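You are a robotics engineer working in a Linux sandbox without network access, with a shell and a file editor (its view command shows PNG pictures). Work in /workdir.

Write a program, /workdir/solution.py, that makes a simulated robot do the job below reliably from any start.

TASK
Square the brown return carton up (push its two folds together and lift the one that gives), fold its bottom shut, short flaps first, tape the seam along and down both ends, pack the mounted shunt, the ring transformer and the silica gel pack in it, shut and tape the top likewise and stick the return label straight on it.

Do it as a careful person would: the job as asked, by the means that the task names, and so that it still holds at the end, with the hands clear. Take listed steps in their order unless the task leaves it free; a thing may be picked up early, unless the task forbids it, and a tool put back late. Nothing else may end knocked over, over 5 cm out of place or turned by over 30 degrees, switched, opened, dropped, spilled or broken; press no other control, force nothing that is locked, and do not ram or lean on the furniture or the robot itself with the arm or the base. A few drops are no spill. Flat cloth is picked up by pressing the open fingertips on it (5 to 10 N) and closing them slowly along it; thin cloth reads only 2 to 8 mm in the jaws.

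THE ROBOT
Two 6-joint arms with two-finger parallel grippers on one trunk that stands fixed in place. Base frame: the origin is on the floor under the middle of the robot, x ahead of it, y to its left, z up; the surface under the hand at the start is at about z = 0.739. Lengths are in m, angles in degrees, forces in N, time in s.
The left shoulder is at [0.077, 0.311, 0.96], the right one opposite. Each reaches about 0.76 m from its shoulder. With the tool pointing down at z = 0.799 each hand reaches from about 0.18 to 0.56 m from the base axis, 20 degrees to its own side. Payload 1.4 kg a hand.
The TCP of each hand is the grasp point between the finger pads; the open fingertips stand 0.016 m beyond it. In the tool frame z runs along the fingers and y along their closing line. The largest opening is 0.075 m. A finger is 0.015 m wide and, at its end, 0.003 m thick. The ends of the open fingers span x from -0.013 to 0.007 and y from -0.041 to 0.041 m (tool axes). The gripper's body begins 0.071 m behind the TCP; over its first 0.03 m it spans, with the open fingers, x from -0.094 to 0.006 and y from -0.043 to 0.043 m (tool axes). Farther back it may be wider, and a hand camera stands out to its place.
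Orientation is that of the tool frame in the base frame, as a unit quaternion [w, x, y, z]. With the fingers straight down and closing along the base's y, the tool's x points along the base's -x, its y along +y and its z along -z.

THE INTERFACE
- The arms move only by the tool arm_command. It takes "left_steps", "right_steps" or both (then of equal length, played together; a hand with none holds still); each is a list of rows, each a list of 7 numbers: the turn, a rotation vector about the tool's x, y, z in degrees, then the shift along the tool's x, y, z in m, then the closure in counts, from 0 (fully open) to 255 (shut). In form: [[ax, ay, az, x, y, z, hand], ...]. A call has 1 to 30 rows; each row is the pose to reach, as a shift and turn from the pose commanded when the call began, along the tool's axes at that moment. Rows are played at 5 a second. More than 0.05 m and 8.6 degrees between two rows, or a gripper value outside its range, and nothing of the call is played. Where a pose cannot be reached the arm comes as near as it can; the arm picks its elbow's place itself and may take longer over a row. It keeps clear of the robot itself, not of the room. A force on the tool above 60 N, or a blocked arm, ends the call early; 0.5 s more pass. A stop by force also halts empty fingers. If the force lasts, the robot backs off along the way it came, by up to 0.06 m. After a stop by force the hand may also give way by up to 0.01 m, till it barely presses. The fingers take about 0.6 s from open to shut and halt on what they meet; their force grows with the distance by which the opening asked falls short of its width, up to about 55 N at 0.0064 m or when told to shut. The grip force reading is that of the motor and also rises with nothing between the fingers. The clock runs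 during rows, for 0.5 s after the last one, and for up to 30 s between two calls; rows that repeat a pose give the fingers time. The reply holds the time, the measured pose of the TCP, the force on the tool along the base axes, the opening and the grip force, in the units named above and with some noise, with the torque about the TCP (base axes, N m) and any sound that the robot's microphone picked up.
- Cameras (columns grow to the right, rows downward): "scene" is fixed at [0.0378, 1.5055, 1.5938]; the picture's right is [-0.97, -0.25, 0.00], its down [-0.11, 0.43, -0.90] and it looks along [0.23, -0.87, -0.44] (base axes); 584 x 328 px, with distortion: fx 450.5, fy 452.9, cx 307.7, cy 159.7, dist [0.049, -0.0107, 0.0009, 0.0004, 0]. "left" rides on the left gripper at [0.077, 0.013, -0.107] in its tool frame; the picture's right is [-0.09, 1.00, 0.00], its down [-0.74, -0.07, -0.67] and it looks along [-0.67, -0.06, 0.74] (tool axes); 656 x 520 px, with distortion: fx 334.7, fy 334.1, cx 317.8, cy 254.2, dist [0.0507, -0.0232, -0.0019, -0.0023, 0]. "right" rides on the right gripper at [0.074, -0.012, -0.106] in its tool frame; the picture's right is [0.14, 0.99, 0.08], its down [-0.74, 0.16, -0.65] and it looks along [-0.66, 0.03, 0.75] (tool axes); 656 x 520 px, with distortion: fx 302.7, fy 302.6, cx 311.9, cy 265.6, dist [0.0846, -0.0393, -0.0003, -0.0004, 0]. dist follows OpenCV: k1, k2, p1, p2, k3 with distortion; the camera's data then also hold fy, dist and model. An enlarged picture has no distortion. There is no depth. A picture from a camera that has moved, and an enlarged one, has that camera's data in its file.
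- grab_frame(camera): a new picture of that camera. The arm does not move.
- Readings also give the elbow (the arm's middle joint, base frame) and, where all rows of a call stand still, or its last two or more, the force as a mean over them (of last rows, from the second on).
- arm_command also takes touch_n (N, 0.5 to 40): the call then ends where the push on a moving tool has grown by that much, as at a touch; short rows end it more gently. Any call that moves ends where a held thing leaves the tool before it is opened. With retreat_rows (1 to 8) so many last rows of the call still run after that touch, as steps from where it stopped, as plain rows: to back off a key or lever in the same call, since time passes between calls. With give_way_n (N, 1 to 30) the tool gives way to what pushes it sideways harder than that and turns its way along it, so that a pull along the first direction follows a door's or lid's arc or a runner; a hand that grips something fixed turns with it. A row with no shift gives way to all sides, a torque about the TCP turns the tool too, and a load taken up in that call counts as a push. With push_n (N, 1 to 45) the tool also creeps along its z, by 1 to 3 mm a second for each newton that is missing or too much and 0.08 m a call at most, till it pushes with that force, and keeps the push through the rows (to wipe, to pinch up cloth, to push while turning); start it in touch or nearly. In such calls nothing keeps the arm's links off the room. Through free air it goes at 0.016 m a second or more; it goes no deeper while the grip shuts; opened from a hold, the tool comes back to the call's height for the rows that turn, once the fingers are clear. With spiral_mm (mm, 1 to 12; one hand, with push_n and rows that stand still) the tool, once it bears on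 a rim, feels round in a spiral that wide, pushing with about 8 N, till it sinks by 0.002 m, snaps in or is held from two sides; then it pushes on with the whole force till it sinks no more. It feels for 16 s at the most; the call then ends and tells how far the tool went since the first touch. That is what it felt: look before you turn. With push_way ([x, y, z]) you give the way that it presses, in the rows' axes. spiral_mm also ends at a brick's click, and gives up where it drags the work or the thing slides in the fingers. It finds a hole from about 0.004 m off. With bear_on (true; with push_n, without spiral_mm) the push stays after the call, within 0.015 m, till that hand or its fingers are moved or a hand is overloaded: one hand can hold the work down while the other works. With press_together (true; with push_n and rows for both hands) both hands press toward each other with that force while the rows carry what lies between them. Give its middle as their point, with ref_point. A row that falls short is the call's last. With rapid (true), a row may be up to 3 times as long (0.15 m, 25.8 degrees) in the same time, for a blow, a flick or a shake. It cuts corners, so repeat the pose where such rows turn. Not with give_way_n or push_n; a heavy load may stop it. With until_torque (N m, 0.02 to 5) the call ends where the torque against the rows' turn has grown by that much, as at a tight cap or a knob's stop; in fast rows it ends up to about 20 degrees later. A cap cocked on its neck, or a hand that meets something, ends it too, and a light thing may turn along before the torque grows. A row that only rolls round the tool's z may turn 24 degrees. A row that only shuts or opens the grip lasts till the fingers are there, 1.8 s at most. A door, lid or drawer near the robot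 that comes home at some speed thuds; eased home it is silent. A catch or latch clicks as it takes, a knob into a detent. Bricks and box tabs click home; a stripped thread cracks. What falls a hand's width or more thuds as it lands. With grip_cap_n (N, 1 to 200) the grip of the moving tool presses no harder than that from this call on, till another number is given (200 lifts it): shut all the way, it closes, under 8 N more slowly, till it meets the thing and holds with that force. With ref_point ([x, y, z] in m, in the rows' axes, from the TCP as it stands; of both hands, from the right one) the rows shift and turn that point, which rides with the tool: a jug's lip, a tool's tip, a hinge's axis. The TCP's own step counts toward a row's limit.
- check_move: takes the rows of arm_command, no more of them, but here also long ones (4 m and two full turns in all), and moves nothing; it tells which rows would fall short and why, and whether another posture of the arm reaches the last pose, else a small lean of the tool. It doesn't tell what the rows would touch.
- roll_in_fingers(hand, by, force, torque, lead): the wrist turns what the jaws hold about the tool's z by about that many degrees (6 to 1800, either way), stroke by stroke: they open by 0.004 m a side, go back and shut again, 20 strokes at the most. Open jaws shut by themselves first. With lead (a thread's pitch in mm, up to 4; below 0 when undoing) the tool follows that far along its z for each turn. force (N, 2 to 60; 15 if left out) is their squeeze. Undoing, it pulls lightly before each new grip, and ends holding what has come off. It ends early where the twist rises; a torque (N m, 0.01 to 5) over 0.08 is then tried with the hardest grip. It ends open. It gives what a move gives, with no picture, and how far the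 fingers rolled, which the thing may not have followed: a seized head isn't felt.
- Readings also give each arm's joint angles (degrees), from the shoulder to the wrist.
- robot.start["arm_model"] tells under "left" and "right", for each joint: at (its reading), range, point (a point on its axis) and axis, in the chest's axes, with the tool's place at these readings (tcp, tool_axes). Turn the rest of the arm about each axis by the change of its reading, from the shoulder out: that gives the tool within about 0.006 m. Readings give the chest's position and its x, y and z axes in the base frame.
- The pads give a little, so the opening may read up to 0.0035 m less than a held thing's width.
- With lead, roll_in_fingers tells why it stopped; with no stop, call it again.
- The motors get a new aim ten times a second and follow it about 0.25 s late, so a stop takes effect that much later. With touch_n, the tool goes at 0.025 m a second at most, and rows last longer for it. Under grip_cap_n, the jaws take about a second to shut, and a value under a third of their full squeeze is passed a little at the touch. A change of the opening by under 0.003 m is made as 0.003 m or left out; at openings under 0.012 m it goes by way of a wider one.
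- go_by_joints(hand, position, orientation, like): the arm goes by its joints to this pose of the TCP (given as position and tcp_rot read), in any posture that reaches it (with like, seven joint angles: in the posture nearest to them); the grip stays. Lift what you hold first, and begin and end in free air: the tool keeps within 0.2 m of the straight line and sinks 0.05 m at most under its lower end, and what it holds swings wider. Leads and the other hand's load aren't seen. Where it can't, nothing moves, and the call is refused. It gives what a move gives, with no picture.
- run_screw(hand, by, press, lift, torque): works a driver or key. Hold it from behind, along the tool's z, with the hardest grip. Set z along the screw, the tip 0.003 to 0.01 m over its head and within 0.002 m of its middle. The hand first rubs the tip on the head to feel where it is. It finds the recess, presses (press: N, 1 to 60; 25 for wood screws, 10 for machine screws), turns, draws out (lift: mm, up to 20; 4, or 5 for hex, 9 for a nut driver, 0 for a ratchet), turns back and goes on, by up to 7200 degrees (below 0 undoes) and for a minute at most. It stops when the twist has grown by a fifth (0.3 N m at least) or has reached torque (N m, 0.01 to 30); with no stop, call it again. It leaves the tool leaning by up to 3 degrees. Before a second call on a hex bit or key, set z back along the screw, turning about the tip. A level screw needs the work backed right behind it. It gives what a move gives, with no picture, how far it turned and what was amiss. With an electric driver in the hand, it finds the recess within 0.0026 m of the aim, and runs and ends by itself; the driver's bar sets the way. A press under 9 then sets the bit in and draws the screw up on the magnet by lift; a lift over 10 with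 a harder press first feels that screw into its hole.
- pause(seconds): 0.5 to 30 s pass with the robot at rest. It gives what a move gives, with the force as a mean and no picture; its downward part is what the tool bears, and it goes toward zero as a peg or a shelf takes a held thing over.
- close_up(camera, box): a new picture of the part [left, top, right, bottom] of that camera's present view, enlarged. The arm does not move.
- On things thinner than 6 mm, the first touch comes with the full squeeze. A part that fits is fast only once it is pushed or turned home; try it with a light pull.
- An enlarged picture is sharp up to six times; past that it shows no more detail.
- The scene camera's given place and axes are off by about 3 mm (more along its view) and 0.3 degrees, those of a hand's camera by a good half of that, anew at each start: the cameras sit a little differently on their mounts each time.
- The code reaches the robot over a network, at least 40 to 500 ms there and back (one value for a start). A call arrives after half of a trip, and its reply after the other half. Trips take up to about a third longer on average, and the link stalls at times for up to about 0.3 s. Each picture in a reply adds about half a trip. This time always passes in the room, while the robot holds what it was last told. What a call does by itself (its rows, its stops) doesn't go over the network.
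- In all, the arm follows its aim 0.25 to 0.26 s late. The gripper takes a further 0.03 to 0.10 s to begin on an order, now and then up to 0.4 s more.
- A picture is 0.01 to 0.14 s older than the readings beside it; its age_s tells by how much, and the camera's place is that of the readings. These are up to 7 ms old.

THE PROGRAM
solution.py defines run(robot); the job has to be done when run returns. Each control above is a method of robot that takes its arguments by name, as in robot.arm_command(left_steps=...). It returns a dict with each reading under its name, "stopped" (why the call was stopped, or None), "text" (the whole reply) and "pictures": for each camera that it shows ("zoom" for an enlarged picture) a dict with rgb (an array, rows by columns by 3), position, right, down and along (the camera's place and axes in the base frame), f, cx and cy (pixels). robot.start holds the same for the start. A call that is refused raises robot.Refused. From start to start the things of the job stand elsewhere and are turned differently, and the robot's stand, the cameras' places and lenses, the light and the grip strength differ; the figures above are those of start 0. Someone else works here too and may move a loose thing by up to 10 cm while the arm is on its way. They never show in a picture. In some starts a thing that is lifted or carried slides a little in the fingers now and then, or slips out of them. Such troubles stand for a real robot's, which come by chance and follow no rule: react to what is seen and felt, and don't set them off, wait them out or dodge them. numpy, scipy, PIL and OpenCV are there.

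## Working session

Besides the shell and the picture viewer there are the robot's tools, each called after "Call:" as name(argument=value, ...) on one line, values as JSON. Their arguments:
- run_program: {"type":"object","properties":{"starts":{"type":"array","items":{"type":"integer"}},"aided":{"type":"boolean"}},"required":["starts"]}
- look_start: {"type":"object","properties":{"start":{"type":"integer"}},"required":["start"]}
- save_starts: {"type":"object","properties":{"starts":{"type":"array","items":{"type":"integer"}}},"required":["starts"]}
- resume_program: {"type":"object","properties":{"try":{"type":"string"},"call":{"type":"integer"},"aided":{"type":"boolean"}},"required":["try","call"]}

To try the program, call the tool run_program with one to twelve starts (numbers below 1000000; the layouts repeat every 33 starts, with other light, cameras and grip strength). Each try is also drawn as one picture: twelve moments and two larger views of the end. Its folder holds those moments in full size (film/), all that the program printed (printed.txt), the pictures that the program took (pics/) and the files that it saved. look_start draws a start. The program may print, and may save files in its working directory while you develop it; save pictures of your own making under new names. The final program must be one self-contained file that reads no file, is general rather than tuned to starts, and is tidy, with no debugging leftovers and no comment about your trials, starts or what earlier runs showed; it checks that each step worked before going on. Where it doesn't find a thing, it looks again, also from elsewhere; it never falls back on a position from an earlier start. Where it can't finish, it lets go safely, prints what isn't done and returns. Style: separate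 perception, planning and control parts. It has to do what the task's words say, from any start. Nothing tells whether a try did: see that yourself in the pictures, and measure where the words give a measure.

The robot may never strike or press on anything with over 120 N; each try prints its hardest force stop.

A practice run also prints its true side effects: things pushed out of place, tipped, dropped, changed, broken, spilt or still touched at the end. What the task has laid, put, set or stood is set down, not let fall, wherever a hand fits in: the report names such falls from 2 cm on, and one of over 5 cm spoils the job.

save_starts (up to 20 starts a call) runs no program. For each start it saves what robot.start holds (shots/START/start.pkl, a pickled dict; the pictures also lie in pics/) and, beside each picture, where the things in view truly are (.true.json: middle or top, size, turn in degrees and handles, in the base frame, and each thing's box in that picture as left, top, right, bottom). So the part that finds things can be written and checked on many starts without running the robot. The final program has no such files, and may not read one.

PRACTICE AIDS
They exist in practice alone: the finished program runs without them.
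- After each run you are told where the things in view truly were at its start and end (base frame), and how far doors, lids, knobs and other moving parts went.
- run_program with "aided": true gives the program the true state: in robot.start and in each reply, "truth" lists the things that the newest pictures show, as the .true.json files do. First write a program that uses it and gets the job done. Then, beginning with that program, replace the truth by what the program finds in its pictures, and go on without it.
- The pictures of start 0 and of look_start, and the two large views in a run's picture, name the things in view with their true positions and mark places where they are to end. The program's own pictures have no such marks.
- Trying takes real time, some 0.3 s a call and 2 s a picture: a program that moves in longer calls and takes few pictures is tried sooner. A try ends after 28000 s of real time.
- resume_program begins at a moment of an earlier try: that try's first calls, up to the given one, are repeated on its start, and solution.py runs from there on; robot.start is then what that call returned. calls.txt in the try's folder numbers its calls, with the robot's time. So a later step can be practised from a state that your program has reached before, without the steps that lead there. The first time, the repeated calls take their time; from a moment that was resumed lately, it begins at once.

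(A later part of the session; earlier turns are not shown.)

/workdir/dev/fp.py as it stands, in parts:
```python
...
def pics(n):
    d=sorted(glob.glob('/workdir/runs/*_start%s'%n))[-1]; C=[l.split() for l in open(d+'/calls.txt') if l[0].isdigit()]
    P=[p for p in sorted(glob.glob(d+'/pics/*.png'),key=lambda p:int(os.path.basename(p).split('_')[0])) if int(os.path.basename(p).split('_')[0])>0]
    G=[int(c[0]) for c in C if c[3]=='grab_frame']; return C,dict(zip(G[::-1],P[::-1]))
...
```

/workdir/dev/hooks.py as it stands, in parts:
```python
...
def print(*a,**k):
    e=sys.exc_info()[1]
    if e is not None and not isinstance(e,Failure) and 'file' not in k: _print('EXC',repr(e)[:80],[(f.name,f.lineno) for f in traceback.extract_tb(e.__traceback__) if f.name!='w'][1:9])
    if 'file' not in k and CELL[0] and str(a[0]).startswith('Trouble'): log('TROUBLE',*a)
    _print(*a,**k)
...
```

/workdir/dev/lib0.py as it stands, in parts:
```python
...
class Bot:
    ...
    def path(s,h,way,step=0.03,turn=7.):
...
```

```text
start 320: the program ran to its end; ended at 2133 s after 913 calls; force stops 0; side effects: none; picture: runs/089_start320/film.png
truly, at the start (base frame, m): brown return carton middle [0.469, 0.102, 0.751], turned -114.0 degrees; mounted shunt middle [0.475, 0.313, 0.764], turned -121.0 degrees; brown return carton inside top [0.424, 0.123, 0.827], turned -114.0 degrees; ring transformer middle [0.37, 0.369, 0.767], turned 84.0 degrees; silica gel pack middle [0.275, 0.131, 0.762], turned 51.0 degrees; return label middle [0.48, -0.457, 0.824], turned -92.0 degrees; brown return carton back bottom flap middle [0.321, 0.005, 0.76], turned to 0.0 degrees (shut 90.0, open 0.0); brown return carton right bottom flap middle [0.31, -0.029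, 0.753], turned to -0.0 degrees (shut 90.0, open 0.0); brown return carton back wall middle [0.407, -0.034, 0.76], turned to 178.0 degrees (shut 90.0, open 0.0); brown return carton front bottom flap middle [0.383, 0.141, 0.751], turned to 0.0 degrees (shut 90.0, open 0.0); brown return carton left bottom flap middle [0.401, 0.171, 0.757], turned to 0.0 degrees (shut 90.0, open 0.0); brown return carton back top flap middle [0.492, -0.073, 0.76], turned to 0.0 degrees (shut 90.0, open 0.0); brown return carton left wall middle [0.483, 0.134, 0.757], turned to 2.0 degrees (shut 90.0, open 0.0); red tape gun middle [0.446, -0.266, 0.778], turned 2.0 degrees; brown return carton front top flap middle [0.554, 0.064, 0.751], turned to 0.0 degrees (shut 90.0, open 0.0); brown return carton left top flap middle [0.565, 0.097, 0.757], turned to 0.0 degrees (shut 90.0, open 0.0)
truly, at the end (base frame, m): brown return carton middle [0.414, -0.108, 0.806], turned 152.0 degrees; return label middle [0.435, -0.063, 0.864], turned -119.0 degrees; red tape gun middle [0.445, -0.264, 0.778], turned 1.0 degrees; label feeder middle [0.505, -0.458, 0.786], turned -92.0 degrees; brown return carton front top flap middle [0.432, -0.074, 0.862], turned to 90.3 degrees (shut 90.0, open 0.0); brown return carton left top flap middle [0.513, -0.074, 0.856], turned to 92.6 degrees (shut 90.0, open 0.0); brown return carton right top flap middle [0.383, -0.004, 0.857], turned to 91.4 degrees (shut 90.0, open 0.0); brown return carton right wall middle [0.349, 0.013, 0.806], turned to 88.6 degrees (shut 90.0, open 0.0); brown return carton front bottom flap middle [0.432, -0.074, 0.751], turned to 90.0 degrees (shut 90.0, open 0.0)
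truly, parts that move: brown return carton back bottom flap turns from 90 (shut) to 0 (open) degrees: 0 at the start, -4.7 to 90.4 on the way, 90 at the end; brown return carton right bottom flap turns from 90 (shut) to 0 (open) degrees: -0 at the start, -0 to 155 on the way, 89.7 at the end; brown return carton back wall turns from 90 (shut) to 0 (open) degrees: 178 at the start, 45 to 178 on the way, 91.4 at the end; brown return carton front bottom flap turns from 90 (shut) to 0 (open) degrees: 0 at the start, -4.6 to 90.3 on the way, 90 at the end; brown return carton left bottom flap turns from 90 (shut) to 0 (open) degrees: 0 at the start, 0 to 133.5 on the way, 89.7 at the end; brown return carton back top flap turns from 90 (shut) to 0 (open) degrees: 0 at the start, -6.6 to 90.4 on the way, 90.1 at the end; brown return carton left wall turns from 90 (shut) to 0 (open) degrees: 2 at the start, 2 to 135 on the way, 88.6 at the end; brown return carton front top flap turns from 90 (shut) to 0 (open) degrees: 0 at the start, -7.4 to 90.5 on the way, 90.3 at the end
Trouble while trying to tape the bottom: a move was stopped: stopped in row 6 (right hand): the held thing left the tool; the commanded pose is now the measured one.
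The carton is packed, taped and labelled.

start 321: the program ran to its end; ended at 2024 s after 788 calls; force stops 0; side effects: none; picture: runs/089_start321/film.png
truly, at the start (base frame, m): brown return carton middle [0.417, 0.166, 0.743], turned -84.0 degrees; mounted shunt middle [0.405, 0.328, 0.756], turned 6.0 degrees; brown return carton inside top [0.368, 0.161, 0.82], turned -84.0 degrees; ring transformer middle [0.538, 0.474, 0.759], turned -177.0 degrees; silica gel pack middle [0.309, 0.492, 0.756], turned -82.0 degrees; return label middle [0.574, -0.335, 0.817], turned -84.0 degrees; brown return carton back bottom flap middle [0.339, 0.007, 0.752], turned to 0.0 degrees (shut 90.0, open 0.0); brown return carton back wall middle [0.433, 0.017, 0.752], turned to 178.0 degrees (shut 90.0, open 0.0); brown return carton front bottom flap middle [0.324, 0.157, 0.743], turned to 0.0 degrees (shut 90.0, open 0.0); brown return carton left bottom flap middle [0.324, 0.192, 0.75], turned to 0.0 degrees (shut 90.0, open 0.0); brown return carton left wall middle [0.414, 0.201, 0.75], turned to 2.0 degrees (shut 90.0, open 0.0); brown return carton left top flap middle [0.503, 0.21, 0.75], turned to 0.0 degrees (shut 90.0, open 0.0); brown return carton back top flap middle [0.526, 0.027, 0.752], turned to 0.0 degrees (shut 90.0, open 0.0); brown return carton front top flap middle [0.511, 0.176, 0.743], turned to 0.0 degrees (shut 90.0, open 0.0); red tape gun middle [0.461, -0.202, 0.771], turned 20.0 degrees
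truly, at the end (base frame, m): brown return carton middle [0.423, -0.005, 0.799], turned 152.0 degrees; return label middle [0.444, 0.042, 0.856], turned -120.0 degrees; brown return carton right top flap middle [0.393, 0.1, 0.85], turned to 91.5 degrees (shut 90.0, open 0.0); brown return carton right wall middle [0.359, 0.117, 0.799], turned to 87.7 degrees (shut 90.0, open 0.0); brown return carton back top flap middle [0.473, 0.099, 0.854], turned to 90.3 degrees (shut 90.0, open 0.0); red tape gun middle [0.463, -0.2, 0.771], turned 20.0 degrees; brown return carton back wall middle [0.491, 0.133, 0.799], turned to 92.3 degrees (shut 90.0, open 0.0); label feeder middle [0.6, -0.333, 0.779], turned -84.0 degrees; brown return carton front top flap middle [0.441, 0.028, 0.854], turned to 90.4 degrees (shut 90.0, open 0.0)
truly, parts that move: brown return carton back bottom flap turns from 90 (shut) to 0 (open) degrees: 0 at the start, -5.6 to 90.4 on the way, 90 at the end; brown return carton back wall turns from 90 (shut) to 0 (open) degrees: 178 at the start, 45 to 178 on the way, 92.3 at the end; brown return carton front bottom flap turns from 90 (shut) to 0 (open) degrees: 0 at the start, -2.5 to 90.5 on the way, 90 at the end; brown return carton left bottom flap turns from 90 (shut) to 0 (open) degrees: 0 at the start, 0 to 160.5 on the way, 89.7 at the end; brown return carton left wall turns from 90 (shut) to 0 (open) degrees: 2 at the start, 2 to 135 on the way, 87.7 at the end; brown return carton left top flap turns from 90 (shut) to 0 (open) degrees: 0 at the start, -2.8 to 157.8 on the way, 95.2 at the end; brown return carton back top flap turns from 90 (shut) to 0 (open) degrees: 0 at the start, -6.8 to 90.4 on the way, 90.3 at the end; brown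 return carton front top flap turns from 90 (shut) to 0 (open) degrees: 0 at the start, -7.4 to 90.5 on the way, 90.4 at the end
The carton is packed, taped and labelled.

start 322: the program ran to its end; ended at 2100 s after 931 calls; force stops 0; side effects: none; picture: runs/089_start322/film.png
truly, at the start (base frame, m): brown return carton middle [0.35, 0.068, 0.733], turned -93.0 degrees; mounted shunt middle [0.51, 0.279, 0.746], turned 92.0 degrees; brown return carton inside top [0.3, 0.07, 0.81], turned -93.0 degrees; ring transformer middle [0.403, 0.275, 0.748], turned -37.0 degrees; silica gel pack middle [0.392, 0.42, 0.746], turned 66.0 degrees; return label middle [0.649, -0.419, 0.807], turned -107.0 degrees; brown return carton back bottom flap middle [0.249, -0.077, 0.742], turned to 0.0 degrees (shut 90.0, open 0.0); brown return carton back wall middle [0.343, -0.082, 0.742], turned to 178.0 degrees (shut 90.0, open 0.0); brown return carton front bottom flap middle [0.256, 0.072, 0.733], turned to 0.0 degrees (shut 90.0, open 0.0); brown return carton left bottom flap middle [0.262, 0.107, 0.74], turned to 0.0 degrees (shut 90.0, open 0.0); brown return carton back top flap middle [0.437, -0.086, 0.742], turned to 0.0 degrees (shut 90.0, open 0.0); brown return carton left wall middle [0.351, 0.103, 0.74], turned to 2.0 degrees (shut 90.0, open 0.0); brown return carton front top flap middle [0.444, 0.064, 0.733], turned to 0.0 degrees (shut 90.0, open 0.0); brown return carton left top flap middle [0.441, 0.099, 0.74], turned to 0.0 degrees (shut 90.0, open 0.0); red tape gun middle [0.477, -0.253, 0.76], turned 17.0 degrees
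truly, at the end (base frame, m): brown return carton middle [0.427, -0.105, 0.789], turned 155.0 degrees; return label middle [0.442, -0.054, 0.846], turned -117.0 degrees; red tape gun middle [0.478, -0.254, 0.76], turned 17.0 degrees; brown return carton front top flap middle [0.444, -0.071, 0.844], turned to 90.3 degrees (shut 90.0, open 0.0); brown return carton right top flap middle [0.391, -0.002, 0.841], turned to 90.0 degrees (shut 90.0, open 0.0); brown return carton left top flap middle [0.523, -0.067, 0.838], turned to 94.4 degrees (shut 90.0, open 0.0); brown return carton right wall middle [0.356, 0.013, 0.789], turned to 87.5 degrees (shut 90.0, open 0.0)
truly, parts that move: brown return carton back bottom flap turns from 90 (shut) to 0 (open) degrees: 0 at the start, -4.6 to 90.4 on the way, 90.1 at the end; brown return carton back wall turns from 90 (shut) to 0 (open) degrees: 178 at the start, 45 to 178 on the way, 92.5 at the end; brown return carton front bottom flap turns from 90 (shut) to 0 (open) degrees: 0 at the start, -2.8 to 90.5 on the way, 90 at the end; brown return carton left bottom flap turns from 90 (shut) to 0 (open) degrees: 0 at the start, 0 to 163.3 on the way, 89.7 at the end; brown return carton back top flap turns from 90 (shut) to 0 (open) degrees: 0 at the start, -7.3 to 90.4 on the way, 90.3 at the end; brown return carton left wall turns from 90 (shut) to 0 (open) degrees: 2 at the start, 2 to 135 on the way, 87.5 at the end; brown return carton front top flap turns from 90 (shut) to 0 (open) degrees: 0 at the start, -14.5 to 90.5 on the way, 90.3 at the end; brown return carton left top flap turns from 90 (shut) to 0 (open) degrees: 0 at the start, -5.1 to 160.5 on the way, 94.4 at the end
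Trouble while trying to tape the top: no tape comes off the roll.
Trouble while trying to stick the label on: the fingers took more than the label.
The carton is packed, taped and labelled.

start 323: the program ran to its end; ended at 2023 s after 871 calls; force stops 0; side effects: none; picture: runs/089_start323/film.png
truly, at the start (base frame, m): mounted shunt middle [0.493, 0.56, 0.745], turned -152.0 degrees; brown return carton inside top [0.417, 0.185, 0.809], turned -104.0 degrees; ring transformer middle [0.456, 0.351, 0.75], turned 176.0 degrees; silica gel pack middle [0.65, 0.322, 0.744], turned 1.0 degrees; return label middle [0.511, -0.42, 0.806], turned -72.0 degrees; brown return carton back bottom flap middle [0.337, 0.051, 0.741], turned to 0.0 degrees (shut 90.0, open 0.0); brown return carton right bottom flap middle [0.332, 0.016, 0.735], turned to -0.0 degrees (shut 90.0, open 0.0); brown return carton back wall middle [0.428, 0.028, 0.741], turned to 178.0 degrees (shut 90.0, open 0.0); brown return carton front bottom flap middle [0.374, 0.196, 0.732], turned to 0.0 degrees (shut 90.0, open 0.0); brown return carton left bottom flap middle [0.386, 0.229, 0.739], turned to 0.0 degrees (shut 90.0, open 0.0); brown return carton back top flap middle [0.519, 0.005, 0.741], turned to 0.0 degrees (shut 90.0, open 0.0); brown return carton left wall middle [0.474, 0.207, 0.739], turned to 2.0 degrees (shut 90.0, open 0.0); brown return carton front top flap middle [0.556, 0.15, 0.732], turned to 0.0 degrees (shut 90.0, open 0.0); brown return carton left top flap middle [0.561, 0.185, 0.739], turned to 0.0 degrees (shut 90.0, open 0.0); red tape gun middle [0.552, -0.241, 0.759], turned -5.0 degrees
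truly, at the end (base frame, m): brown return carton middle [0.494, 0.063, 0.788], turned -29.0 degrees; return label middle [0.445, -0.036, 0.846], turned 60.0 degrees; label feeder middle [0.536, -0.412, 0.768], turned -72.0 degrees; brown return carton left top flap middle [0.396, 0.032, 0.835], turned to 97.5 degrees (shut 90.0, open 0.0); brown return carton back wall middle [0.425, -0.074, 0.788], turned to 92.6 degrees (shut 90.0, open 0.0); brown return carton left wall middle [0.362, 0.049, 0.788], turned to 87.4 degrees (shut 90.0, open 0.0); brown return carton back top flap middle [0.444, -0.04, 0.843], turned to 90.3 degrees (shut 90.0, open 0.0); red tape gun middle [0.552, -0.24, 0.759], turned -6.0 degrees; brown return carton front top flap middle [0.476, 0.03, 0.843], turned to 90.4 degrees (shut 90.0, open 0.0)
truly, parts that move: brown return carton back bottom flap turns from 90 (shut) to 0 (open) degrees: 0 at the start, -5.2 to 90.4 on the way, 90 at the end; brown return carton right bottom flap turns from 90 (shut) to 0 (open) degrees: -0 at the start, -0.7 to 154.3 on the way, 89.7 at the end; brown return carton back wall turns from 90 (shut) to 0 (open) degrees: 178 at the start, 45 to 178 on the way, 92.6 at the end; brown return carton front bottom flap turns from 90 (shut) to 0 (open) degrees: 0 at the start, -2.7 to 90.5 on the way, 90 at the end; brown return carton left bottom flap turns from 90 (shut) to 0 (open) degrees: 0 at the start, 0 to 164.6 on the way, 89.7 at the end; brown return carton back top flap turns from 90 (shut) to 0 (open) degrees: 0 at the start, -7.9 to 90.4 on the way, 90.3 at the end; brown return carton left wall turns from 90 (shut) to 0 (open) degrees: 2 at the start, 2 to 135 on the way, 87.4 at the end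; brown return carton front top flap turns from 90 (shut) to 0 (open) degrees: 0 at the start, -7 to 90.5 on the way, 90.4 at the end
The carton is packed, taped and labelled.

start 324: the program ran to its end; ended at 2187 s after 942 calls; force stops 0; side effects: none; picture: runs/089_start324/film.png
truly, at the start (base frame, m): brown return carton middle [0.373, -0.071, 0.736], turned -111.0 degrees; mounted shunt middle [0.649, 0.01, 0.748], turned -27.0 degrees; brown return carton inside top [0.327, -0.054, 0.813], turned -111.0 degrees; ring transformer middle [0.452, 0.137, 0.751], turned 120.0 degrees; silica gel pack middle [0.613, 0.124, 0.747], turned 94.0 degrees; return label middle [0.503, -0.638, 0.809], turned -110.0 degrees; brown return carton left bottom flap middle [0.301, -0.006, 0.742], turned to 0.0 degrees (shut 90.0, open 0.0); brown return carton back wall middle [0.319, -0.211, 0.745], turned to 178.0 degrees (shut 90.0, open 0.0); brown return carton back bottom flap middle [0.232, -0.178, 0.745], turned to 0.0 degrees (shut 90.0, open 0.0); brown return carton left wall middle [0.385, -0.038, 0.742], turned to 2.0 degrees (shut 90.0, open 0.0); brown return carton front bottom flap middle [0.285, -0.038, 0.736], turned to 0.0 degrees (shut 90.0, open 0.0); brown return carton back top flap middle [0.407, -0.245, 0.745], turned to 0.0 degrees (shut 90.0, open 0.0); brown return carton left top flap middle [0.469, -0.071, 0.742], turned to 0.0 degrees (shut 90.0, open 0.0); brown return carton front top flap middle [0.46, -0.105, 0.736], turned to 0.0 degrees (shut 90.0, open 0.0); red tape gun middle [0.323, -0.429, 0.763], turned -23.0 degrees
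truly, at the end (base frame, m): brown return carton middle [0.43, -0.115, 0.792], turned 151.0 degrees; mounted shunt middle [0.473, -0.001, 0.755], turned -30.0 degrees; return label middle [0.454, -0.068, 0.849], turned -120.0 degrees; red tape gun middle [0.34, -0.428, 0.763], turned -41.0 degrees; brown return carton front top flap middle [0.449, -0.082, 0.847], turned to 90.3 degrees (shut 90.0, open 0.0); brown return carton right top flap middle [0.401, -0.01, 0.843], turned to 90.0 degrees (shut 90.0, open 0.0); brown return carton left top flap middle [0.529, -0.084, 0.84], turned to 95.2 degrees (shut 90.0, open 0.0); brown return carton right wall middle [0.367, 0.008, 0.791], turned to 87.5 degrees (shut 90.0, open 0.0)
truly, parts that move: brown return carton left bottom flap turns from 90 (shut) to 0 (open) degrees: 0 at the start, 0 to 151.9 on the way, 89.7 at the end; brown return carton back wall turns from 90 (shut) to 0 (open) degrees: 178 at the start, 45 to 178 on the way, 92.5 at the end; brown return carton back bottom flap turns from 90 (shut) to 0 (open) degrees: 0 at the start, -4.1 to 90.3 on the way, 90 at the end; brown return carton left wall turns from 90 (shut) to 0 (open) degrees: 2 at the start, 2 to 135 on the way, 87.5 at the end; brown return carton front bottom flap turns from 90 (shut) to 0 (open) degrees: 0 at the start, -2.7 to 90.3 on the way, 90 at the end; brown return carton back top flap turns from 90 (shut) to 0 (open) degrees: 0 at the start, -6 to 90.4 on the way, 90.3 at the end; brown return carton left top flap turns from 90 (shut) to 0 (open) degrees: 0 at the start, -4.1 to 160.2 on the way, 95.2 at the end; brown return carton front top flap turns from 90 (shut) to 0 (open) degrees: 0 at the start, -7.7 to 90.4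 on the way, 90.3 at the end
Trouble while trying to tape the bottom: a move was stopped: stopped in row 7 (right hand): the held thing left the tool; the commanded pose is now the measured one.
Trouble while trying to tape the top: a move was stopped: stopped in row 7 (right hand): the held thing left the tool; the commanded pose is now the measured one.
The carton is packed, taped and labelled.

start 325: the program ran to its end; ended at 2163 s after 862 calls; force stops 0; side effects: none; picture: runs/089_start325/film.png
truly, at the start (base frame, m): brown return carton middle [0.458, 0.25, 0.733], turned -81.0 degrees; mounted shunt middle [0.659, 0.234, 0.746], turned 40.0 degrees; brown return carton inside top [0.409, 0.242, 0.81], turned -81.0 degrees; ring transformer middle [0.398, 0.591, 0.75], turned 90.0 degrees; silica gel pack middle [0.351, 0.421, 0.746], turned 126.0 degrees; return label middle [0.642, -0.242, 0.807], turned -81.0 degrees; brown return carton back bottom flap middle [0.389, 0.087, 0.742], turned to 0.0 degrees (shut 90.0, open 0.0); brown return carton right bottom flap middle [0.398, 0.053, 0.736], turned to -0.0 degrees (shut 90.0, open 0.0); brown return carton left bottom flap middle [0.363, 0.27, 0.74], turned to 0.0 degrees (shut 90.0, open 0.0); brown return carton back wall middle [0.481, 0.102, 0.742], turned to 178.0 degrees (shut 90.0, open 0.0); brown return carton front bottom flap middle [0.365, 0.235, 0.733], turned to 0.0 degrees (shut 90.0, open 0.0); brown return carton left wall middle [0.452, 0.285, 0.74], turned to 2.0 degrees (shut 90.0, open 0.0); red tape gun middle [0.527, -0.103, 0.761], turned 8.0 degrees; brown return carton left top flap middle [0.541, 0.299, 0.74], turned to 0.0 degrees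 (shut 90.0, open 0.0); brown return carton back top flap middle [0.574, 0.116, 0.742], turned to 0.0 degrees (shut 90.0, open 0.0); brown return carton front top flap middle [0.55, 0.265, 0.733], turned to 0.0 degrees (shut 90.0, open 0.0)
truly, at the end (base frame, m): brown return carton middle [0.478, 0.197, 0.789], turned -30.0 degrees; return label middle [0.428, 0.106, 0.847], turned -122.0 degrees; brown return carton left top flap middle [0.379, 0.168, 0.84], turned to 91.4 degrees (shut 90.0, open 0.0); brown return carton left wall middle [0.346, 0.185, 0.789], turned to 87.4 degrees (shut 90.0, open 0.0); brown return carton front top flap middle [0.459, 0.164, 0.844], turned to 90.3 degrees (shut 90.0, open 0.0); brown return carton back top flap middle [0.425, 0.094, 0.844], turned to 90.3 degrees (shut 90.0, open 0.0); brown return carton right top flap middle [0.505, 0.09, 0.839], turned to 92.7 degrees (shut 90.0, open 0.0); brown return carton back wall middle [0.406, 0.061, 0.789], turned to 92.6 degrees (shut 90.0, open 0.0); brown return carton back bottom flap middle [0.425, 0.094, 0.733], turned to 90.0 degrees (shut 90.0, open 0.0)
truly, parts that move: brown return carton back bottom flap turns from 90 (shut) to 0 (open) degrees: 0 at the start, -4.3 to 90.4 on the way, 90 at the end; brown return carton right bottom flap turns from 90 (shut) to 0 (open) degrees: -0 at the start, -0.9 to 152.5 on the way, 89.7 at the end; brown return carton left bottom flap turns from 90 (shut) to 0 (open) degrees: 0 at the start, 0 to 163.4 on the way, 89.7 at the end; brown return carton back wall turns from 90 (shut) to 0 (open) degrees: 178 at the start, 45 to 178 on the way, 92.6 at the end; brown return carton front bottom flap turns from 90 (shut) to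 0 (open) degrees: 0 at the start, -2.8 to 90.5 on the way, 90 at the end; brown return carton left wall turns from 90 (shut) to 0 (open) degrees: 2 at the start, 2 to 135 on the way, 87.4 at the end; brown return carton left top flap turns from 90 (shut) to 0 (open) degrees: 0 at the start, -4.4 to 154 on the way, 91.4 at the end; brown return carton back top flap turns from 90 (shut) to 0 (open) degrees: 0 at the start, -7.4 to 90.4 on the way, 90.3 at the end
The carton is packed, taped and labelled.
```

```bash
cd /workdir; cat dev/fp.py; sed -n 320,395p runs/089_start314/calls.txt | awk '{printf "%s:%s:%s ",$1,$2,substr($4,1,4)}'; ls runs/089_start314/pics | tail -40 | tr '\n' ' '
```

```text
# fp.py start [cols scale call...]: for final-build runs. Without calls: list let_go pauses and the picture calls before; else montage
import sys,glob,os,json,numpy as np,cv2
def pics(n):
    d=sorted(glob.glob('/workdir/runs/*_start%s'%n))[-1]; C=[l.split() for l in open(d+'/calls.txt') if l[0].isdigit()]
    P=[p for p in sorted(glob.glob(d+'/pics/*.png'),key=lambda p:int(os.path.basename(p).split('_')[0])) if int(os.path.basename(p).split('_')[0])>0]
    G=[int(c[0]) for c in C if c[3]=='grab_frame']; return C,dict(zip(G[::-1],P[::-1]))
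def upright(f):
    im=cv2.imread(f); j=json.load(open(f[:-4]+'.json')); return im[::-1,::-1].copy() if j['down'][2]>0 else im
def mont(ims,cols,s):
    ims=[cv2.resize(i,(int(656*s),int(520*s)),interpolation=cv2.INTER_AREA) for i in ims]; ims+=[ims[0]*0]*(-len(ims)%cols)
    cv2.imwrite('/workdir/dev/m.png',np.vstack([np.hstack(ims[k:k+cols]) for k in range(0,len(ims),cols)]))
if __name__=='__main__':
    n=sys.argv[1]; C,P=pics(n)
    if len(sys.argv)==2:
        for a,b in zip(C,C[1:]):
            if b[3]=='pause' and float(b[1])-float(a[1])<3.9: k=int(b[0]); print(n,'let_go',k,b[1],[g for g in sorted(P) if k-25<g<k+25])
    else:
        ims=[]
        for a in sys.argv[4:]:
            if ':' in a: n,a=a.split(':'); C,P=pics(n)
            ims.append(cv2.putText(upright(P[int(a)]),'%s:%s'%(n,a),(5,30),0,1,(0,255,255),2))
        mont(ims,int(sys.argv[2]),float(sys.argv[3]))
320:786.9:grab 321:789.8:arm_ 322:792.2:arm_ 323:792.5:grab 324:795.4:arm_ 325:796.5:arm_ 326:797.7:arm_ 327:799.3:arm_ 328:802.0:arm_ 329:807.1:arm_ 330:808.9:arm_ 331:812.7:arm_ 332:813.1:grab 333:815.9:arm_ 334:818.1:arm_ 335:819.7:arm_ 336:824.6:arm_ 337:824.9:grab 338:827.2:arm_ 339:829.0:arm_ 340:830.8:arm_ 341:832.0:arm_ 342:833.2:arm_ 343:835.7:arm_ 344:837.5:arm_ 345:838.7:arm_ 346:840.5:paus 347:841.8:arm_ 348:843.4:arm_ 349:846.0:arm_ 350:847.8:arm_ 351:852.7:arm_ 352:853.9:go_b 353:860.6:arm_ 354:864.8:arm_ 355:867.6:arm_ 356:868.8:arm_ 357:870.4:arm_ 358:872.4:arm_ 359:878.8:arm_ 360:879.1:grab 361:882.7:arm_ 362:883.0:grab 363:888.7:arm_ 364:888.9:grab 365:895.9:arm_ 366:899.9:arm_ 367:900.3:grab 368:904.9:arm_ 369:905.1:grab 370:907.1:paus 371:909.3:arm_ 372:909.5:grab 373:911.5:paus 374:913.7:arm_ 375:914.0:grab 376:917.8:arm_ 377:918.1:grab 378:921.3:arm_ 379:921.5:grab 380:923.5:paus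 381:927.5:arm_ 382:927.8:grab 383:929.7:paus 384:932.1:arm_ 385:932.4:grab 386:934.4:paus 387:936.6:arm_ 388:936.9:grab 389:938.9:paus 390:942.9:arm_ 391:943.2:grab 392:945.2:paus 393:948.0:arm_ 394:948.3:grab 395:950.3:paus 363_left.json 363_left.png 366_right.json 366_right.png 368_right.json 368_right.png 371_right.json 371_right.png 381_left.json 381_left.png 386_right.json 386_right.png 410_left.json 410_left.png 412_right.json 412_right.png 414_left.json 414_left.png 418_right.json 418_right.png 420_left.json 420_left.png 423_left.json 423_left.png 426_left.json 426_left.png 428_right.json 428_right.png 430_left.json 430_left.png 433_left.json 433_left.png 436_left.json 436_left.png 439_left.json 439_left.png 442_left.json 442_left.png 446_left.json 446_left.png 
```

View /workdir/runs/089_start314/film.png

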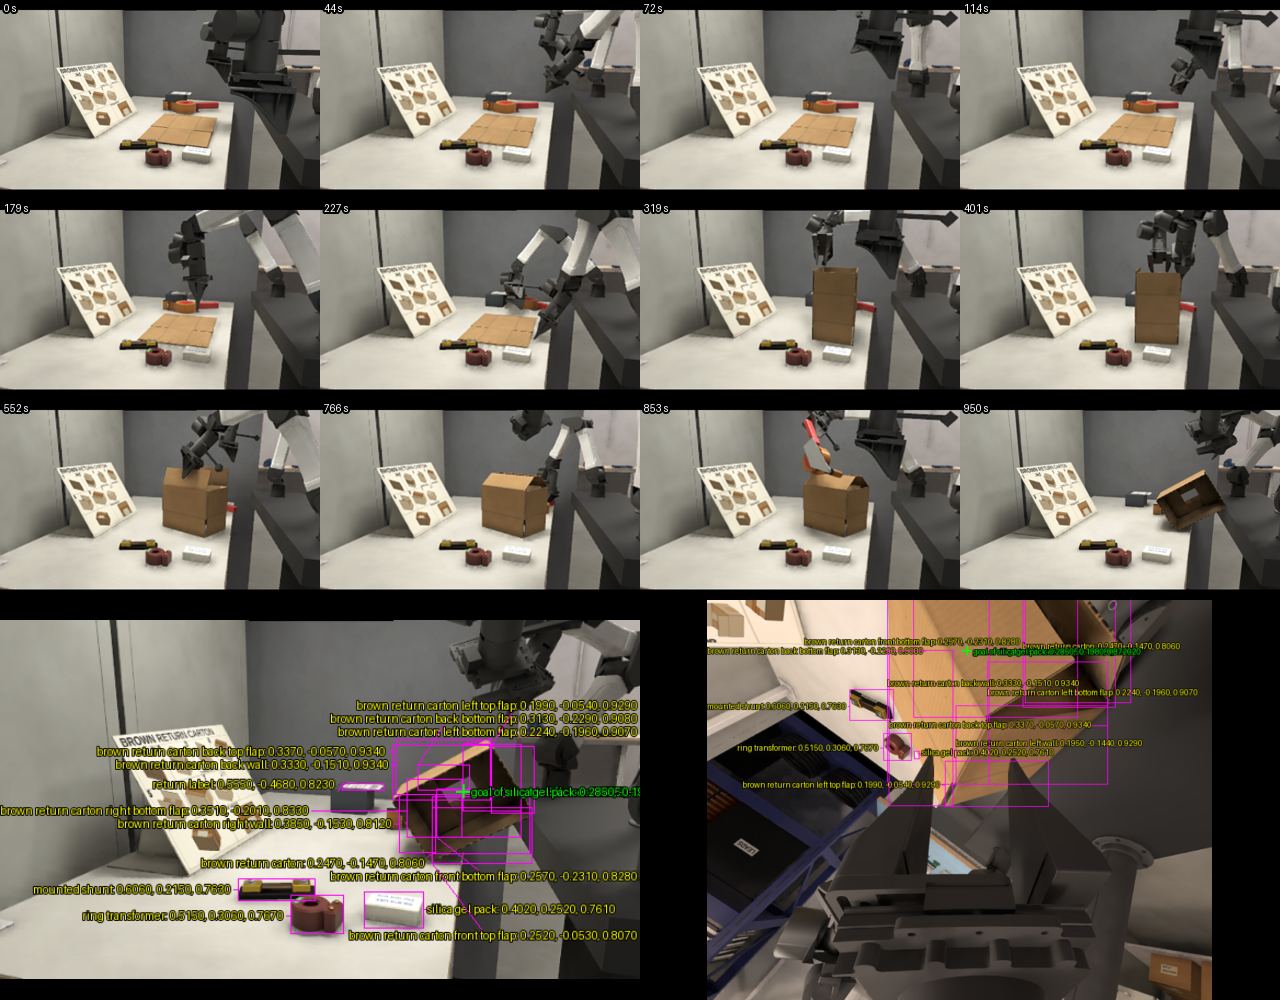

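```bash
cd /workdir && cat dev/tgun.py | head -30; sed -n '/^def gun_slide/,/^def find_table/p' src/d_finding.py; sed -n '/^def seam_of/,/^def plan_steady/p' src/f_plans.py; grep -n "ROLLER\b.*=\|TAPE_DOWN.*=" src/*.py; grep -n "def true_thing" -A16 dev/hooks.py
```

```text
exec(open('/workdir/dev/d.py').read())
import re
out=[]
for d in sorted(glob.glob('/workdir/runs/0[78]*_start*')):
    if not os.path.exists(d+'/log.txt'): continue
    for l in open(d+'/log.txt'):
        if 'HELD cut' in l or 'SLIDE' in l:
            k=int(l.split()[0])
            try: D=undump(d+'/view_%04d.pkl'%k)
            except Exception as e: continue
            v=fat(D[0]); g=D[5][GUN]; P=D[4]['right'][0]*g.grip.inverse(); T=D[3][GUN]
            s=gun_slide(v,P); out.append((d[-12:],k,s*1e3,(P.local(T.p)*1e3).round() if T else np.full(3,np.nan)))
s=np.array([o[2] for o in out]); t=np.array([o[3][0] for o in out])
print(len(out),np.percentile(s,[0,5,25,50,75,95,100]),np.nanpercentile(s-t,[0,5,25,50,75,95,100]))
for o in out:
    if abs(o[2])>6 or abs(o[2]-o[3][0])>5: print(o)
def gun_slide(view, pose):
    """How far the gun has slid along its handle from a pose in the hand. Handle and hub are red, the roll is not."""
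    x, y = grid(np.arange(-0.12, 0.07, 0.002), np.arange(-0.026, 0.045, 0.003))
    radius, slides = np.hypot(x - .034, y - .008), np.arange(-0.02, 0.07, 0.001)
    expected = np.select([radius < .036, radius < .054, (x < -.026) & (y < -.008)], [1, -1, 1])
    pixels = view.project(pose(vectors(x + slides[:, None], y, 0.026)))
    red = np.float32(ramp((view.colour[..., 1:] - view.grey) @ [1, -0.8], .25, .45) - 0.5)
    return slides[np.argmax(view.sample(red, pixels) @ expected - 100 * np.abs(slides))]


TABLE_WIDTH = 1.2


def find_table(views, inside):
def seam_of(carton):
    """The middle of the shut seam, with x the way the tape is laid."""
    return carton.lid(ASLANT + 180) + CARD / 2 * Z


def plan_hold(cell, opening, force):
    """The left fingers come down astride the seam and hold both long flaps."""
    seam = seam_of(cell.carton)
    lean, spin = grid((26, 32, 38), (0, 180))
    ways = Pose.row([seam * tips([0.04, 0, z], rot(Y, lean) @ DOWN @ rot(Z, spin)) for z in (0.078, 0.033, 0.002)])
    options = Options(cell.bot['left'], ways, cell.room('carton'), cost=np.abs(lean - 32) / 30, opening=opening,
                      forces=np.outer([0, .5, 1], -force * Z))
    return best_of([(options,)], 'hold the flaps down')[0].ways[0]


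def gun_at(x, z, tilt):
    """The gun in the seam's frame with its roller at a point; at tilt 0 its nose points down."""
    return Pose([x, 0, z], rot(Y, float(tilt)) @ np.column_stack([-Z, -X, Y])) * Pose(-ROLLER)


FAR_TILT, TAPE_DOWN = 48, 0.046


def taping_scores(grips):
    """The gun is held with the hand's camera toward its nose and the fingers leaning a little that way."""
    lean = np.degrees(np.arcsin(grips.held.R[:, 0, 2]))
    fit = (grips.askew == 0) & (grips.held.R[:, 0, 0] > 0) & (np.abs(lean - 10) < 6)
    return np.where(fit, 5 - np.abs(lean - 10) / 8, -np.inf)


def plan_steady(cell, seam, grip, force):
src/b_models.py:239:ROLLER = np.array([.1415, -.0505, 0])
src/f_plans.py:469:FAR_TILT, TAPE_DOWN = 48, 0.046
src/i_handling.py:9:              grip.local(ROLLER) if thing.name == GUN else middle)
src/j_carton.py:363:        self.roll(.125, -TAPE_DOWN, 36, tries=1)
61:def true_thing(cell,name,since=0):
62-    T=cell.bot.robot.truth.get(TRUE_NAME.get(name,name))
63-    if not T or T['n']<since: return None
64-    P=getattr(cell,'gauge',Pose())*Pose(T['centre'],rot(Z,T['yaw']))
65-    return P*Pose(-.008*Y) if name==RING else P
66-def cs(c): return '%s yaw %.0f up %s op %.0f fl %s'%(c.middle.round(3),heading(c.pose.R[:,0]),c.upper_end,c.opening,c.flaps.round().astype(int))
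67-def cerr(c,t): return 'no truth' if t is None else 'ERR %s r %s op %.1f fl %s'%(((c.middle-t.middle)*1e3).round().astype(int),turn_vector(c.pose.R@t.pose.R.T).round(1),c.opening-t.opening,(c.flaps-t.flaps).round().astype(int))
68-def terr(cell,name,pose,since):
69-    t=true_thing(cell,name,since); return 'no truth' if t is None else 'ERR %s %.1f'%(((pose.p-t.p)*1e3).round()[:2],wrap(heading(pose.R[:,0])-heading(t.R[:,0]),180 if name in(SHUNT,SILICA) else 360))
70-def slim(v): return dict(camera=v.camera,jpg=cv2.imencode('.png',v.rgb)[1],f=v.f,c=v.c,dist=v.dist,pose=v.pose,free=cv2.imencode('.png',v.free)[1],grey=v.grey,tint=v.tint,joints=v.joints)
71-def fat(d):
72-    v=View(d['camera'],dict(rgb=cv2.imdecode(d['jpg'],1),f=d['f'][0],fy=d['f'][1],cx=d['c'][0],cy=d['c'][1],dist=d['dist']),d['pose'],d['joints']); v.free=cv2.imdecode(d['free'],0); v.balance(d['grey'],d['tint']); return v
73-def snap(tag,at=None,r=.25,cam='scene'):
74-    cell=CELL[0]; spy=cell.bot.robot
75-    if DRY: return
76-    if cam=='scene':
77-        c=spy.scene; v=View('scene',c,camera_pose(c)); p=cell.carton.middle+.03*Z if at is None else at; H,W=c['rgb'].shape[:2]
```

```bash
cd /workdir && grep -h "no tape comes" runs/0[678]*_start*/printed.txt | wc -l; grep -l "no tape comes" runs/0[678]*_start*/printed.txt; for f in runs/08[78]_start*/log.txt; do echo -n "$(basename $(dirname $f)) "; grep SLIDE $f | awk '{printf "%s ",$4}'; echo; done; python3 dev/fp.py 322; python3 dev/fp.py 314 | head -3
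```

```text
4
runs/084_start271/printed.txt
runs/088_start310/printed.txt
runs/089_start314/printed.txt
runs/089_start322/printed.txt
087_start290 -1 -1 -1 -3 0 -1 -1 1 
087_start292 0 -1 -1 -16 -2 -2 -2 -1 
087_start293 0 -1 0 -3 -1 -1 -1 1 
087_start294 -3 -2 -2 -20 1 1 2 4 
087_start295 -1 -1 -1 -4 0 -1 1 2 
087_start296 -1 0 0 -3 3 3 3 5 
087_start297 1 -2 0 0 0 0 0 1 
087_start298 -2 -2 -2 -10 0 -1 0 3 
087_start299 -1 -1 -1 -6 -2 -1 -1 1 
087_start300 0 -1 1 -8 3 2 3 4 
087_start301 0 0 0 -13 0 1 1 2 
087_start302 -1 -1 -1 -13 3 2 3 4 
088_start297 -2 -2 -2 -2 -1 -1 1 1 
088_start303 -1 0 1 0 1 -1 0 0 
088_start304 -1 0 -1 -1 0 0 0 0 
088_start305 -3 -4 -3 -3 -3 -3 -3 -2 
088_start306 -1 -1 -1 -1 3 3 3 3 -1 -1 -1 -1 
088_start307 -2 -2 -1 -1 1 1 2 2 
088_start308 1 1 1 1 1 1 1 1 
088_start309 0 0 0 0 -1 -1 0 0 
088_start310 8 1 1 1 1 0 0 0 0 
088_start311 -2 -2 -1 -1 1 0 1 1 
088_start312 0 0 0 0 0 0 0 0 
088_start313 -1 -1 -1 -1 -1 -1 -1 -1 
322 let_go 477 1090.9 [458, 465, 467, 469, 472, 481, 488, 490, 494, 497]
322 let_go 691 1514.0 [674, 682, 703, 705, 708, 715]
322 let_go 799 1776.6 [777, 782, 786, 788, 804, 806, 808, 811, 816, 820, 822]
314 let_go 309 769.3 [285, 289, 303, 315, 318, 320, 323, 332]
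314 let_go 346 840.5 [323, 332, 337, 360, 362, 364, 367, 369]
314 let_go 370 907.1 [360, 362, 364, 367, 369, 372, 375, 377, 379, 382, 385, 388, 391, 394]
```

```bash
cd /workdir && python3 - <<'E'
import sys; sys.path.insert(0,'dev')
from fp import *
C,P=pics(322); print([g for g in sorted(P) if 660<g<760])
C,P=pics(310); print([g for g in sorted(P) if 320<g<400])
E
python3 dev/fp.py 310 3 0.62 310:342 314:337 322:682 310:392 322:729 322:735 2>&1 | tail -1
```

```text
[664, 674, 682, 703, 705, 708, 715, 720, 727, 739, 746]
[327, 335, 340, 342, 363, 365, 368, 370, 372, 383, 390, 392, 398]
KeyError: 729
```

```bash
cd /workdir && python3 dev/fp.py 310 3 0.75 310:342 314:337 322:682 310:392 322:720 322:727 2>&1 | tail -1
```

```text
(no output)
```

View /workdir/dev/m.png

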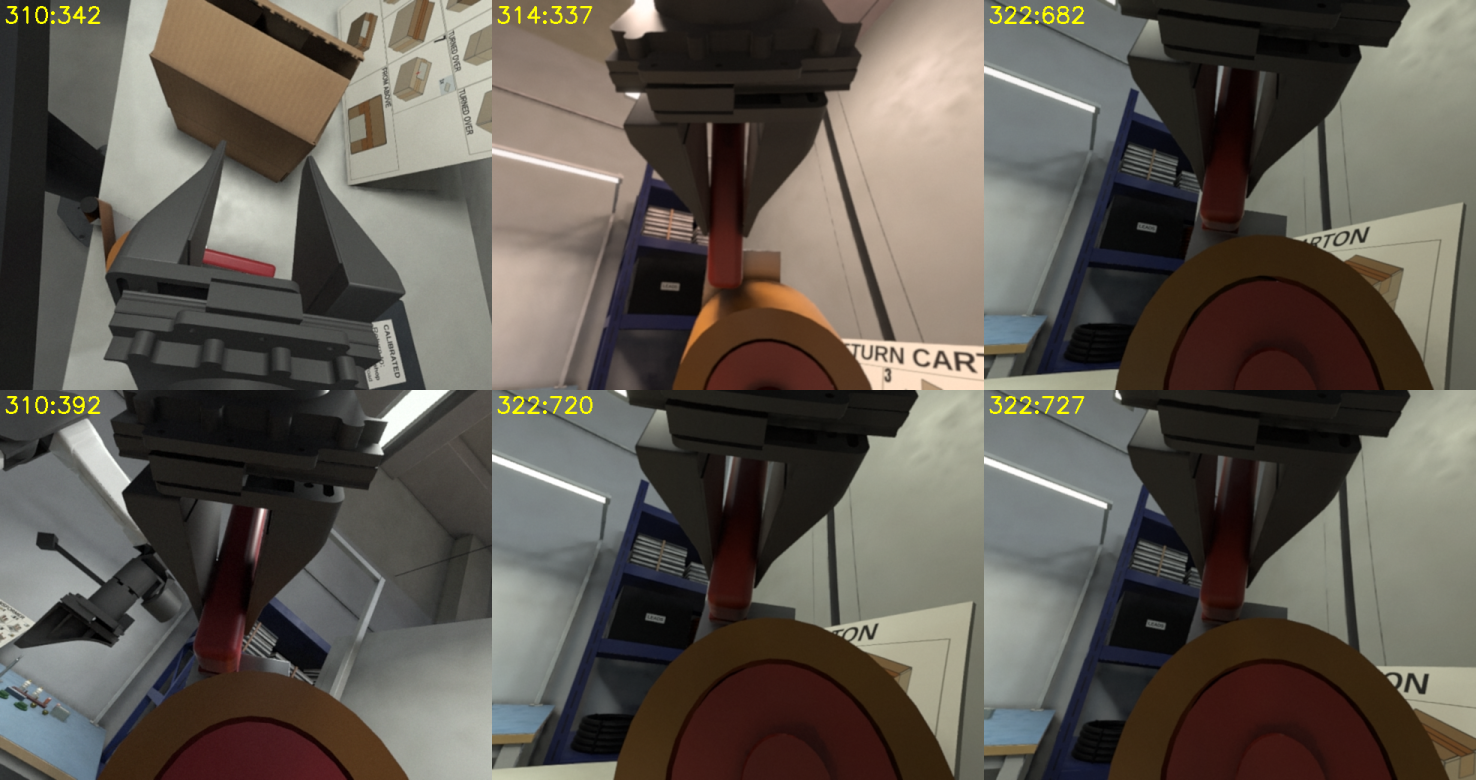

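```bash
cd /workdir && sed -n '/^class View/,/^def visible_rims/p' src/c_vision.py; sed -n '/^def best_offsets/,/^class Fit/p' src/c_vision.py; sed -n '/^def ramp/,/^class Boxes/p' src/a_geometry.py; sed -n '/^class Grips/,/^def reach_options/p' src/f_plans.py; sed -n '/^def plan_putting/,/^def plan_pull/p' src/f_plans.py
```

```text
class View:
    """A picture with its camera. `free` marks the pixels that the robot does not hide."""

    def __init__(self, camera, picture, pose, joints=None):
        self.camera, self.rgb, self.pose, self.joints = camera, picture['rgb'], pose, joints
        self.f = np.array([picture['f'], picture.get('fy', picture['f'])])
        self.c = np.array([picture['cx'], picture['cy']])
        self.dist = np.array(picture.get('dist', np.zeros(5)), float)
        self.free = np.ones(self.rgb.shape[:2], np.uint8)
        self.grey = self.tint = self.card = None

    def _raw_colour(self):
        """Brightness, red against green and green against blue, as logarithms, and how overexposed each pixel is."""
        log = np.log(cv2.GaussianBlur(self.rgb.astype(np.float32), (0, 0), 0.8) + 6)
        glare = np.float32(ramp(self.rgb.max(2), 244.0, 252) * ramp(self.rgb.min(2), 185.0, 215))
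        return np.dstack([log[..., :2].mean(2), log[..., 0] - log[..., 1], log[..., 1] - log[..., 2]]), glare

    @property
    @functools.lru_cache(maxsize=4)
    def colour(self):
        """The colours of the balanced picture, with the cast restored where glare has bleached it."""
        colour, glare = self._raw_colour()
        bleached = np.clip(self.grey - colour[..., 1:], np.minimum(self.grey, 0), np.maximum(self.grey, 0))
        colour[..., 1:] += glare[..., None] * bleached
        return colour

    def _pixels(self, d):
        z = np.maximum(d[..., 2], 1e-3)
        x, y = np.clip(d[..., 0] / z, -3, 3), np.clip(d[..., 1] / z, -3, 3)
        k1, k2, p1, p2, k3 = self.dist
        r2 = np.minimum(x * x + y * y, 2.2)
        k = 1 + r2 * (k1 + r2 * (k2 + r2 * k3))
        return self.c + self.f * np.stack([x * k + 2 * p1 * x * y + p2 * (r2 + 2 * x * x),
                                           y * k + p1 * (r2 + 2 * y * y) + 2 * p2 * x * y], -1)

    def project(self, points):
        return self._pixels(self.pose.local(points))

    def depth(self, points):
        return self.pose.local(points)[..., 2]

    def rays(self, pixels):
        pixels = np.asarray(pixels, float)
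        d = np.concatenate([(pixels - self.c) / self.f, np.ones(pixels.shape[:-1] + (1,))], -1)
        for _ in range(4):
            d[..., :2] += (pixels - self._pixels(d)) / self.f
        return d @ self.pose.R.T

    def on_plane(self, pixels, height):
        d = self.rays(pixels)
        return self.pose.p + d * ((height - self.pose.p[2]) / np.minimum(d[..., 2], -1e-3))[..., None]

    def hide(self, points, grow=4):
        """Mark the convex hull of these points as hidden."""
        points = points[self.depth(points) > 0.01]
        if len(points) > 2:
            hull = cv2.convexHull(self.project(points).astype(np.int32))
            cv2.fillConvexPoly(self.free, hull, 0)
            cv2.polylines(self.free, [hull], True, 0, 2 * grow)

    def hide_balls(self, centres, radii):
        for pixel, depth, radius in zip(self.project(centres), self.depth(centres), radii):
            if depth > radius:
                cv2.circle(self.free, tuple(int(c) for c in pixel), int(self.f[0] * (radius + 0.008) / depth), 0, -1)

    @staticmethod
    def sample(image, pixels):
        shape = pixels.shape[:-1]
        grid = pixels.reshape(-1, shape[-1], 2).astype(np.float32)
        values = cv2.remap(image, grid[..., 0], grid[..., 1], cv2.INTER_LINEAR, borderMode=cv2.BORDER_CONSTANT)
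        return values.reshape(shape + image.shape[2:])

    def sees(self, points):
        return (self.depth(points) > 0.03) & (self.sample(self.free, self.project(points)) > 0)

    def balance(self, grey=None, tint=None):
        """Find the hue of the table and of the card, unless they are given, and how like card each pixel is."""
        colour, glare = self._raw_colour()
        colours = colour[(self.free > 0) & (glare == 0)][::7]
        hues = colours[colours[:, 0] > np.percentile(colours[:, 0], 35), 1:]
        if grey is None:
            plain = hues[hues.sum(1) < np.percentile(hues.sum(1), 20) + 0.25]
            counts, a, b = np.histogram2d(*plain.T, bins=30, range=[[-.25, .2], [-.15, .3]])
            i, j = np.unravel_index(cv2.GaussianBlur(counts, (0, 0), 1.5).argmax(), counts.shape)
            grey = np.array([a[i], b[j]]) + 0.0075
        if tint is None:
            brown = hues[np.all((hues - grey > [.1, .15]) & (hues - grey < [.3, .45]), 1)] - grey
            tint = np.median(brown, 0) if len(brown) > 100 else np.array([.19, .29])
        self.grey, self.tint = grey, tint
        hue = self.colour[..., 1:] - grey
        along, off = hue @ tint / (tint @ tint), np.abs(hue @ [tint[1], -tint[0]]) / norm(tint)
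        self.card = (ramp(along, .4, .7) * ramp(along, 1.9, 1.6) * ramp(off, .16, .1)).astype(np.float32)


def ramp(value, zero, one):
    return np.clip((value - zero) / (one - zero), 0, 1)


AGAINST_ROOM, AGAINST_CUT, AGAINST_CARD = range(3)


def visible_rims(view, panels, spacing=7):
def best_offsets(slopes, scores, start, rng):
    """The step, in spreads, that brings the most points onto their rims: a narrowing random search."""
    size, reach = slopes.shape[1], scores.shape[1] // 2
    steps, rows = np.arange(-reach, reach + 1.0), np.arange(len(slopes))
    cov = np.linalg.inv(np.eye(size) + slopes.T @ slopes / len(slopes) / (0.5 * reach) ** 2)
    best = mean = np.zeros(size)
    for k in range(14):
        blur = np.exp(-0.5 * ((steps[:, None] - steps) / max(0.8, 0.22 * reach * 0.78 ** k)) ** 2)
        smooth = np.pad(scores ** 2 @ (blur / blur.sum(0) ** 0.7), ((0, 0), (1, 1)))
        tries = np.vstack([best, mean, rng.multivariate_normal(mean, cov, 400, method='cholesky')])
        offsets = np.clip(np.rint(tries @ slopes.T + reach + 1), 0, 2 * reach + 2).astype(int)
        top = tries[np.argsort(0.5 * ((tries + start) ** 2).sum(1) - smooth[rows, offsets].sum(1))[:40]]
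        best, mean, cov = top[0], top[:20].mean(0), 0.6 * np.cov(top.T).reshape(size, size) + 0.35 * cov
    return best


class Fit:
class Grips:
    """The tool poses with which a thing can be taken. Askew jaws that close hard turn it to the pose `held`.

    The first `square` grips are not askew; the others repeat these in the same order."""

    def __init__(self, thing):
        build = thing.build
        self.askew, lean, side, turn, shift = grid(
            (0, -15, 15, -30, 30), range(-45, 31, 5), (0, 180), build.turns, build.shifts)
        spot = build.spot * thing.scale + vectors(shift, 0, 0.007 * np.abs(sind(lean)))
        self.held, self.taken = (tips(spot, rot(Z, side + turn + a) @ rot(Y, -lean) @ frame(-Z, x=X), 0)
                                 for a in (0, self.askew))
        self.opening, self.square = min(thing.width() + 0.035, FULL_OPENING), (self.askew == 0).sum()
        self.cost = np.abs(self.askew) / 20 + np.abs(lean) / 100 + np.abs(turn - turn.mean()) / 100 + 10 * np.abs(shift)
        self.possible = thing.width() / cosd(self.askew) + 0.03 * np.abs(sind(self.askew)) < self.opening - 0.008
        self.possible &= (self.askew == 0) | (len(build.turns) == 1 and build.squeeze > 20)
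        for poses, opening in ((self.taken, self.opening), (self.held, thing.width())):
            balls = gripper_balls(opening)
            gaps = build.boxes[1:].distance(poses[:, None](balls[:, :3]) / thing.scale) - balls[:, 3]
            self.possible &= gaps.min(1) > -0.003


def reach_options(cell, thing, poses, opening, cost=0.0):
def plan_putting(cell, thing):
    """A free place for a thing that is held."""
    grips = Grips(thing)
    unlike = norm(grips.held.p - thing.grip.p) + norm(grips.held.R - thing.grip.R).sum(1)
    same = np.where(unlike < unlike.min() + 1e-6, 0, -np.inf)
    return plan_parking(cell, thing, grips, same, same, work_zone(cell))[1]


def plan_return(cell, thing, grips):
    """How well each grip can lay a thing back about where it was found, and the place for each."""
    x, y, turn = grid((0, -.02, .02), (0, -.02, .02), (0, -18, 18))
    places = Pose(thing.home.p + vectors(x, y, 0), rot(Z, turn) @ thing.home.R)
    scores = np.array([grip_scores(cell, Thing(thing.name, place), grips)
                       - 100 * in_zone(Thing(thing.name, place), cell.room(thing.name, 'table')) for place in places])
    cost = np.hypot(x, y) / 0.02 + np.abs(turn) / 18
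    scores = np.where((grips.askew == 0) & (scores > -50), scores - cost[:, None], -np.inf)
    if not np.isfinite(scores.max()):
        raise Failure('the place of the %s cannot be reached' % thing.name)
    k = np.arange(len(grips.cost)) % grips.square
    return scores.max(0)[k], places[scores.argmax(0)[k]]


def plan_retreat(cell, hand):
    """A pose a little way off from where a hand is, with as much room as can be had."""
    arm = cell.bot[hand]
    poses = arm.pose + 0.05 * unit(vectors(*grid((-1, 0, 1), (-1, 0, 1), (0.01, 1, 2))) - arm.pose.R[:, 2])
    q = arm.model.joints(poses)
    return poses[np.argmax(cell.space(hand).clearance(q) + np.minimum(joint_margin(q), 0))]


def plan_pull(cell, thing, force, hook):
```

Call:
save_starts(starts=[314,322])

```text
shots/314: start.pkl, pics/000_scene.true.json, pics/000_right.true.json, pics/000_left.true.json
shots/322: start.pkl, pics/000_scene.true.json, pics/000_right.true.json, pics/000_left.true.json
```

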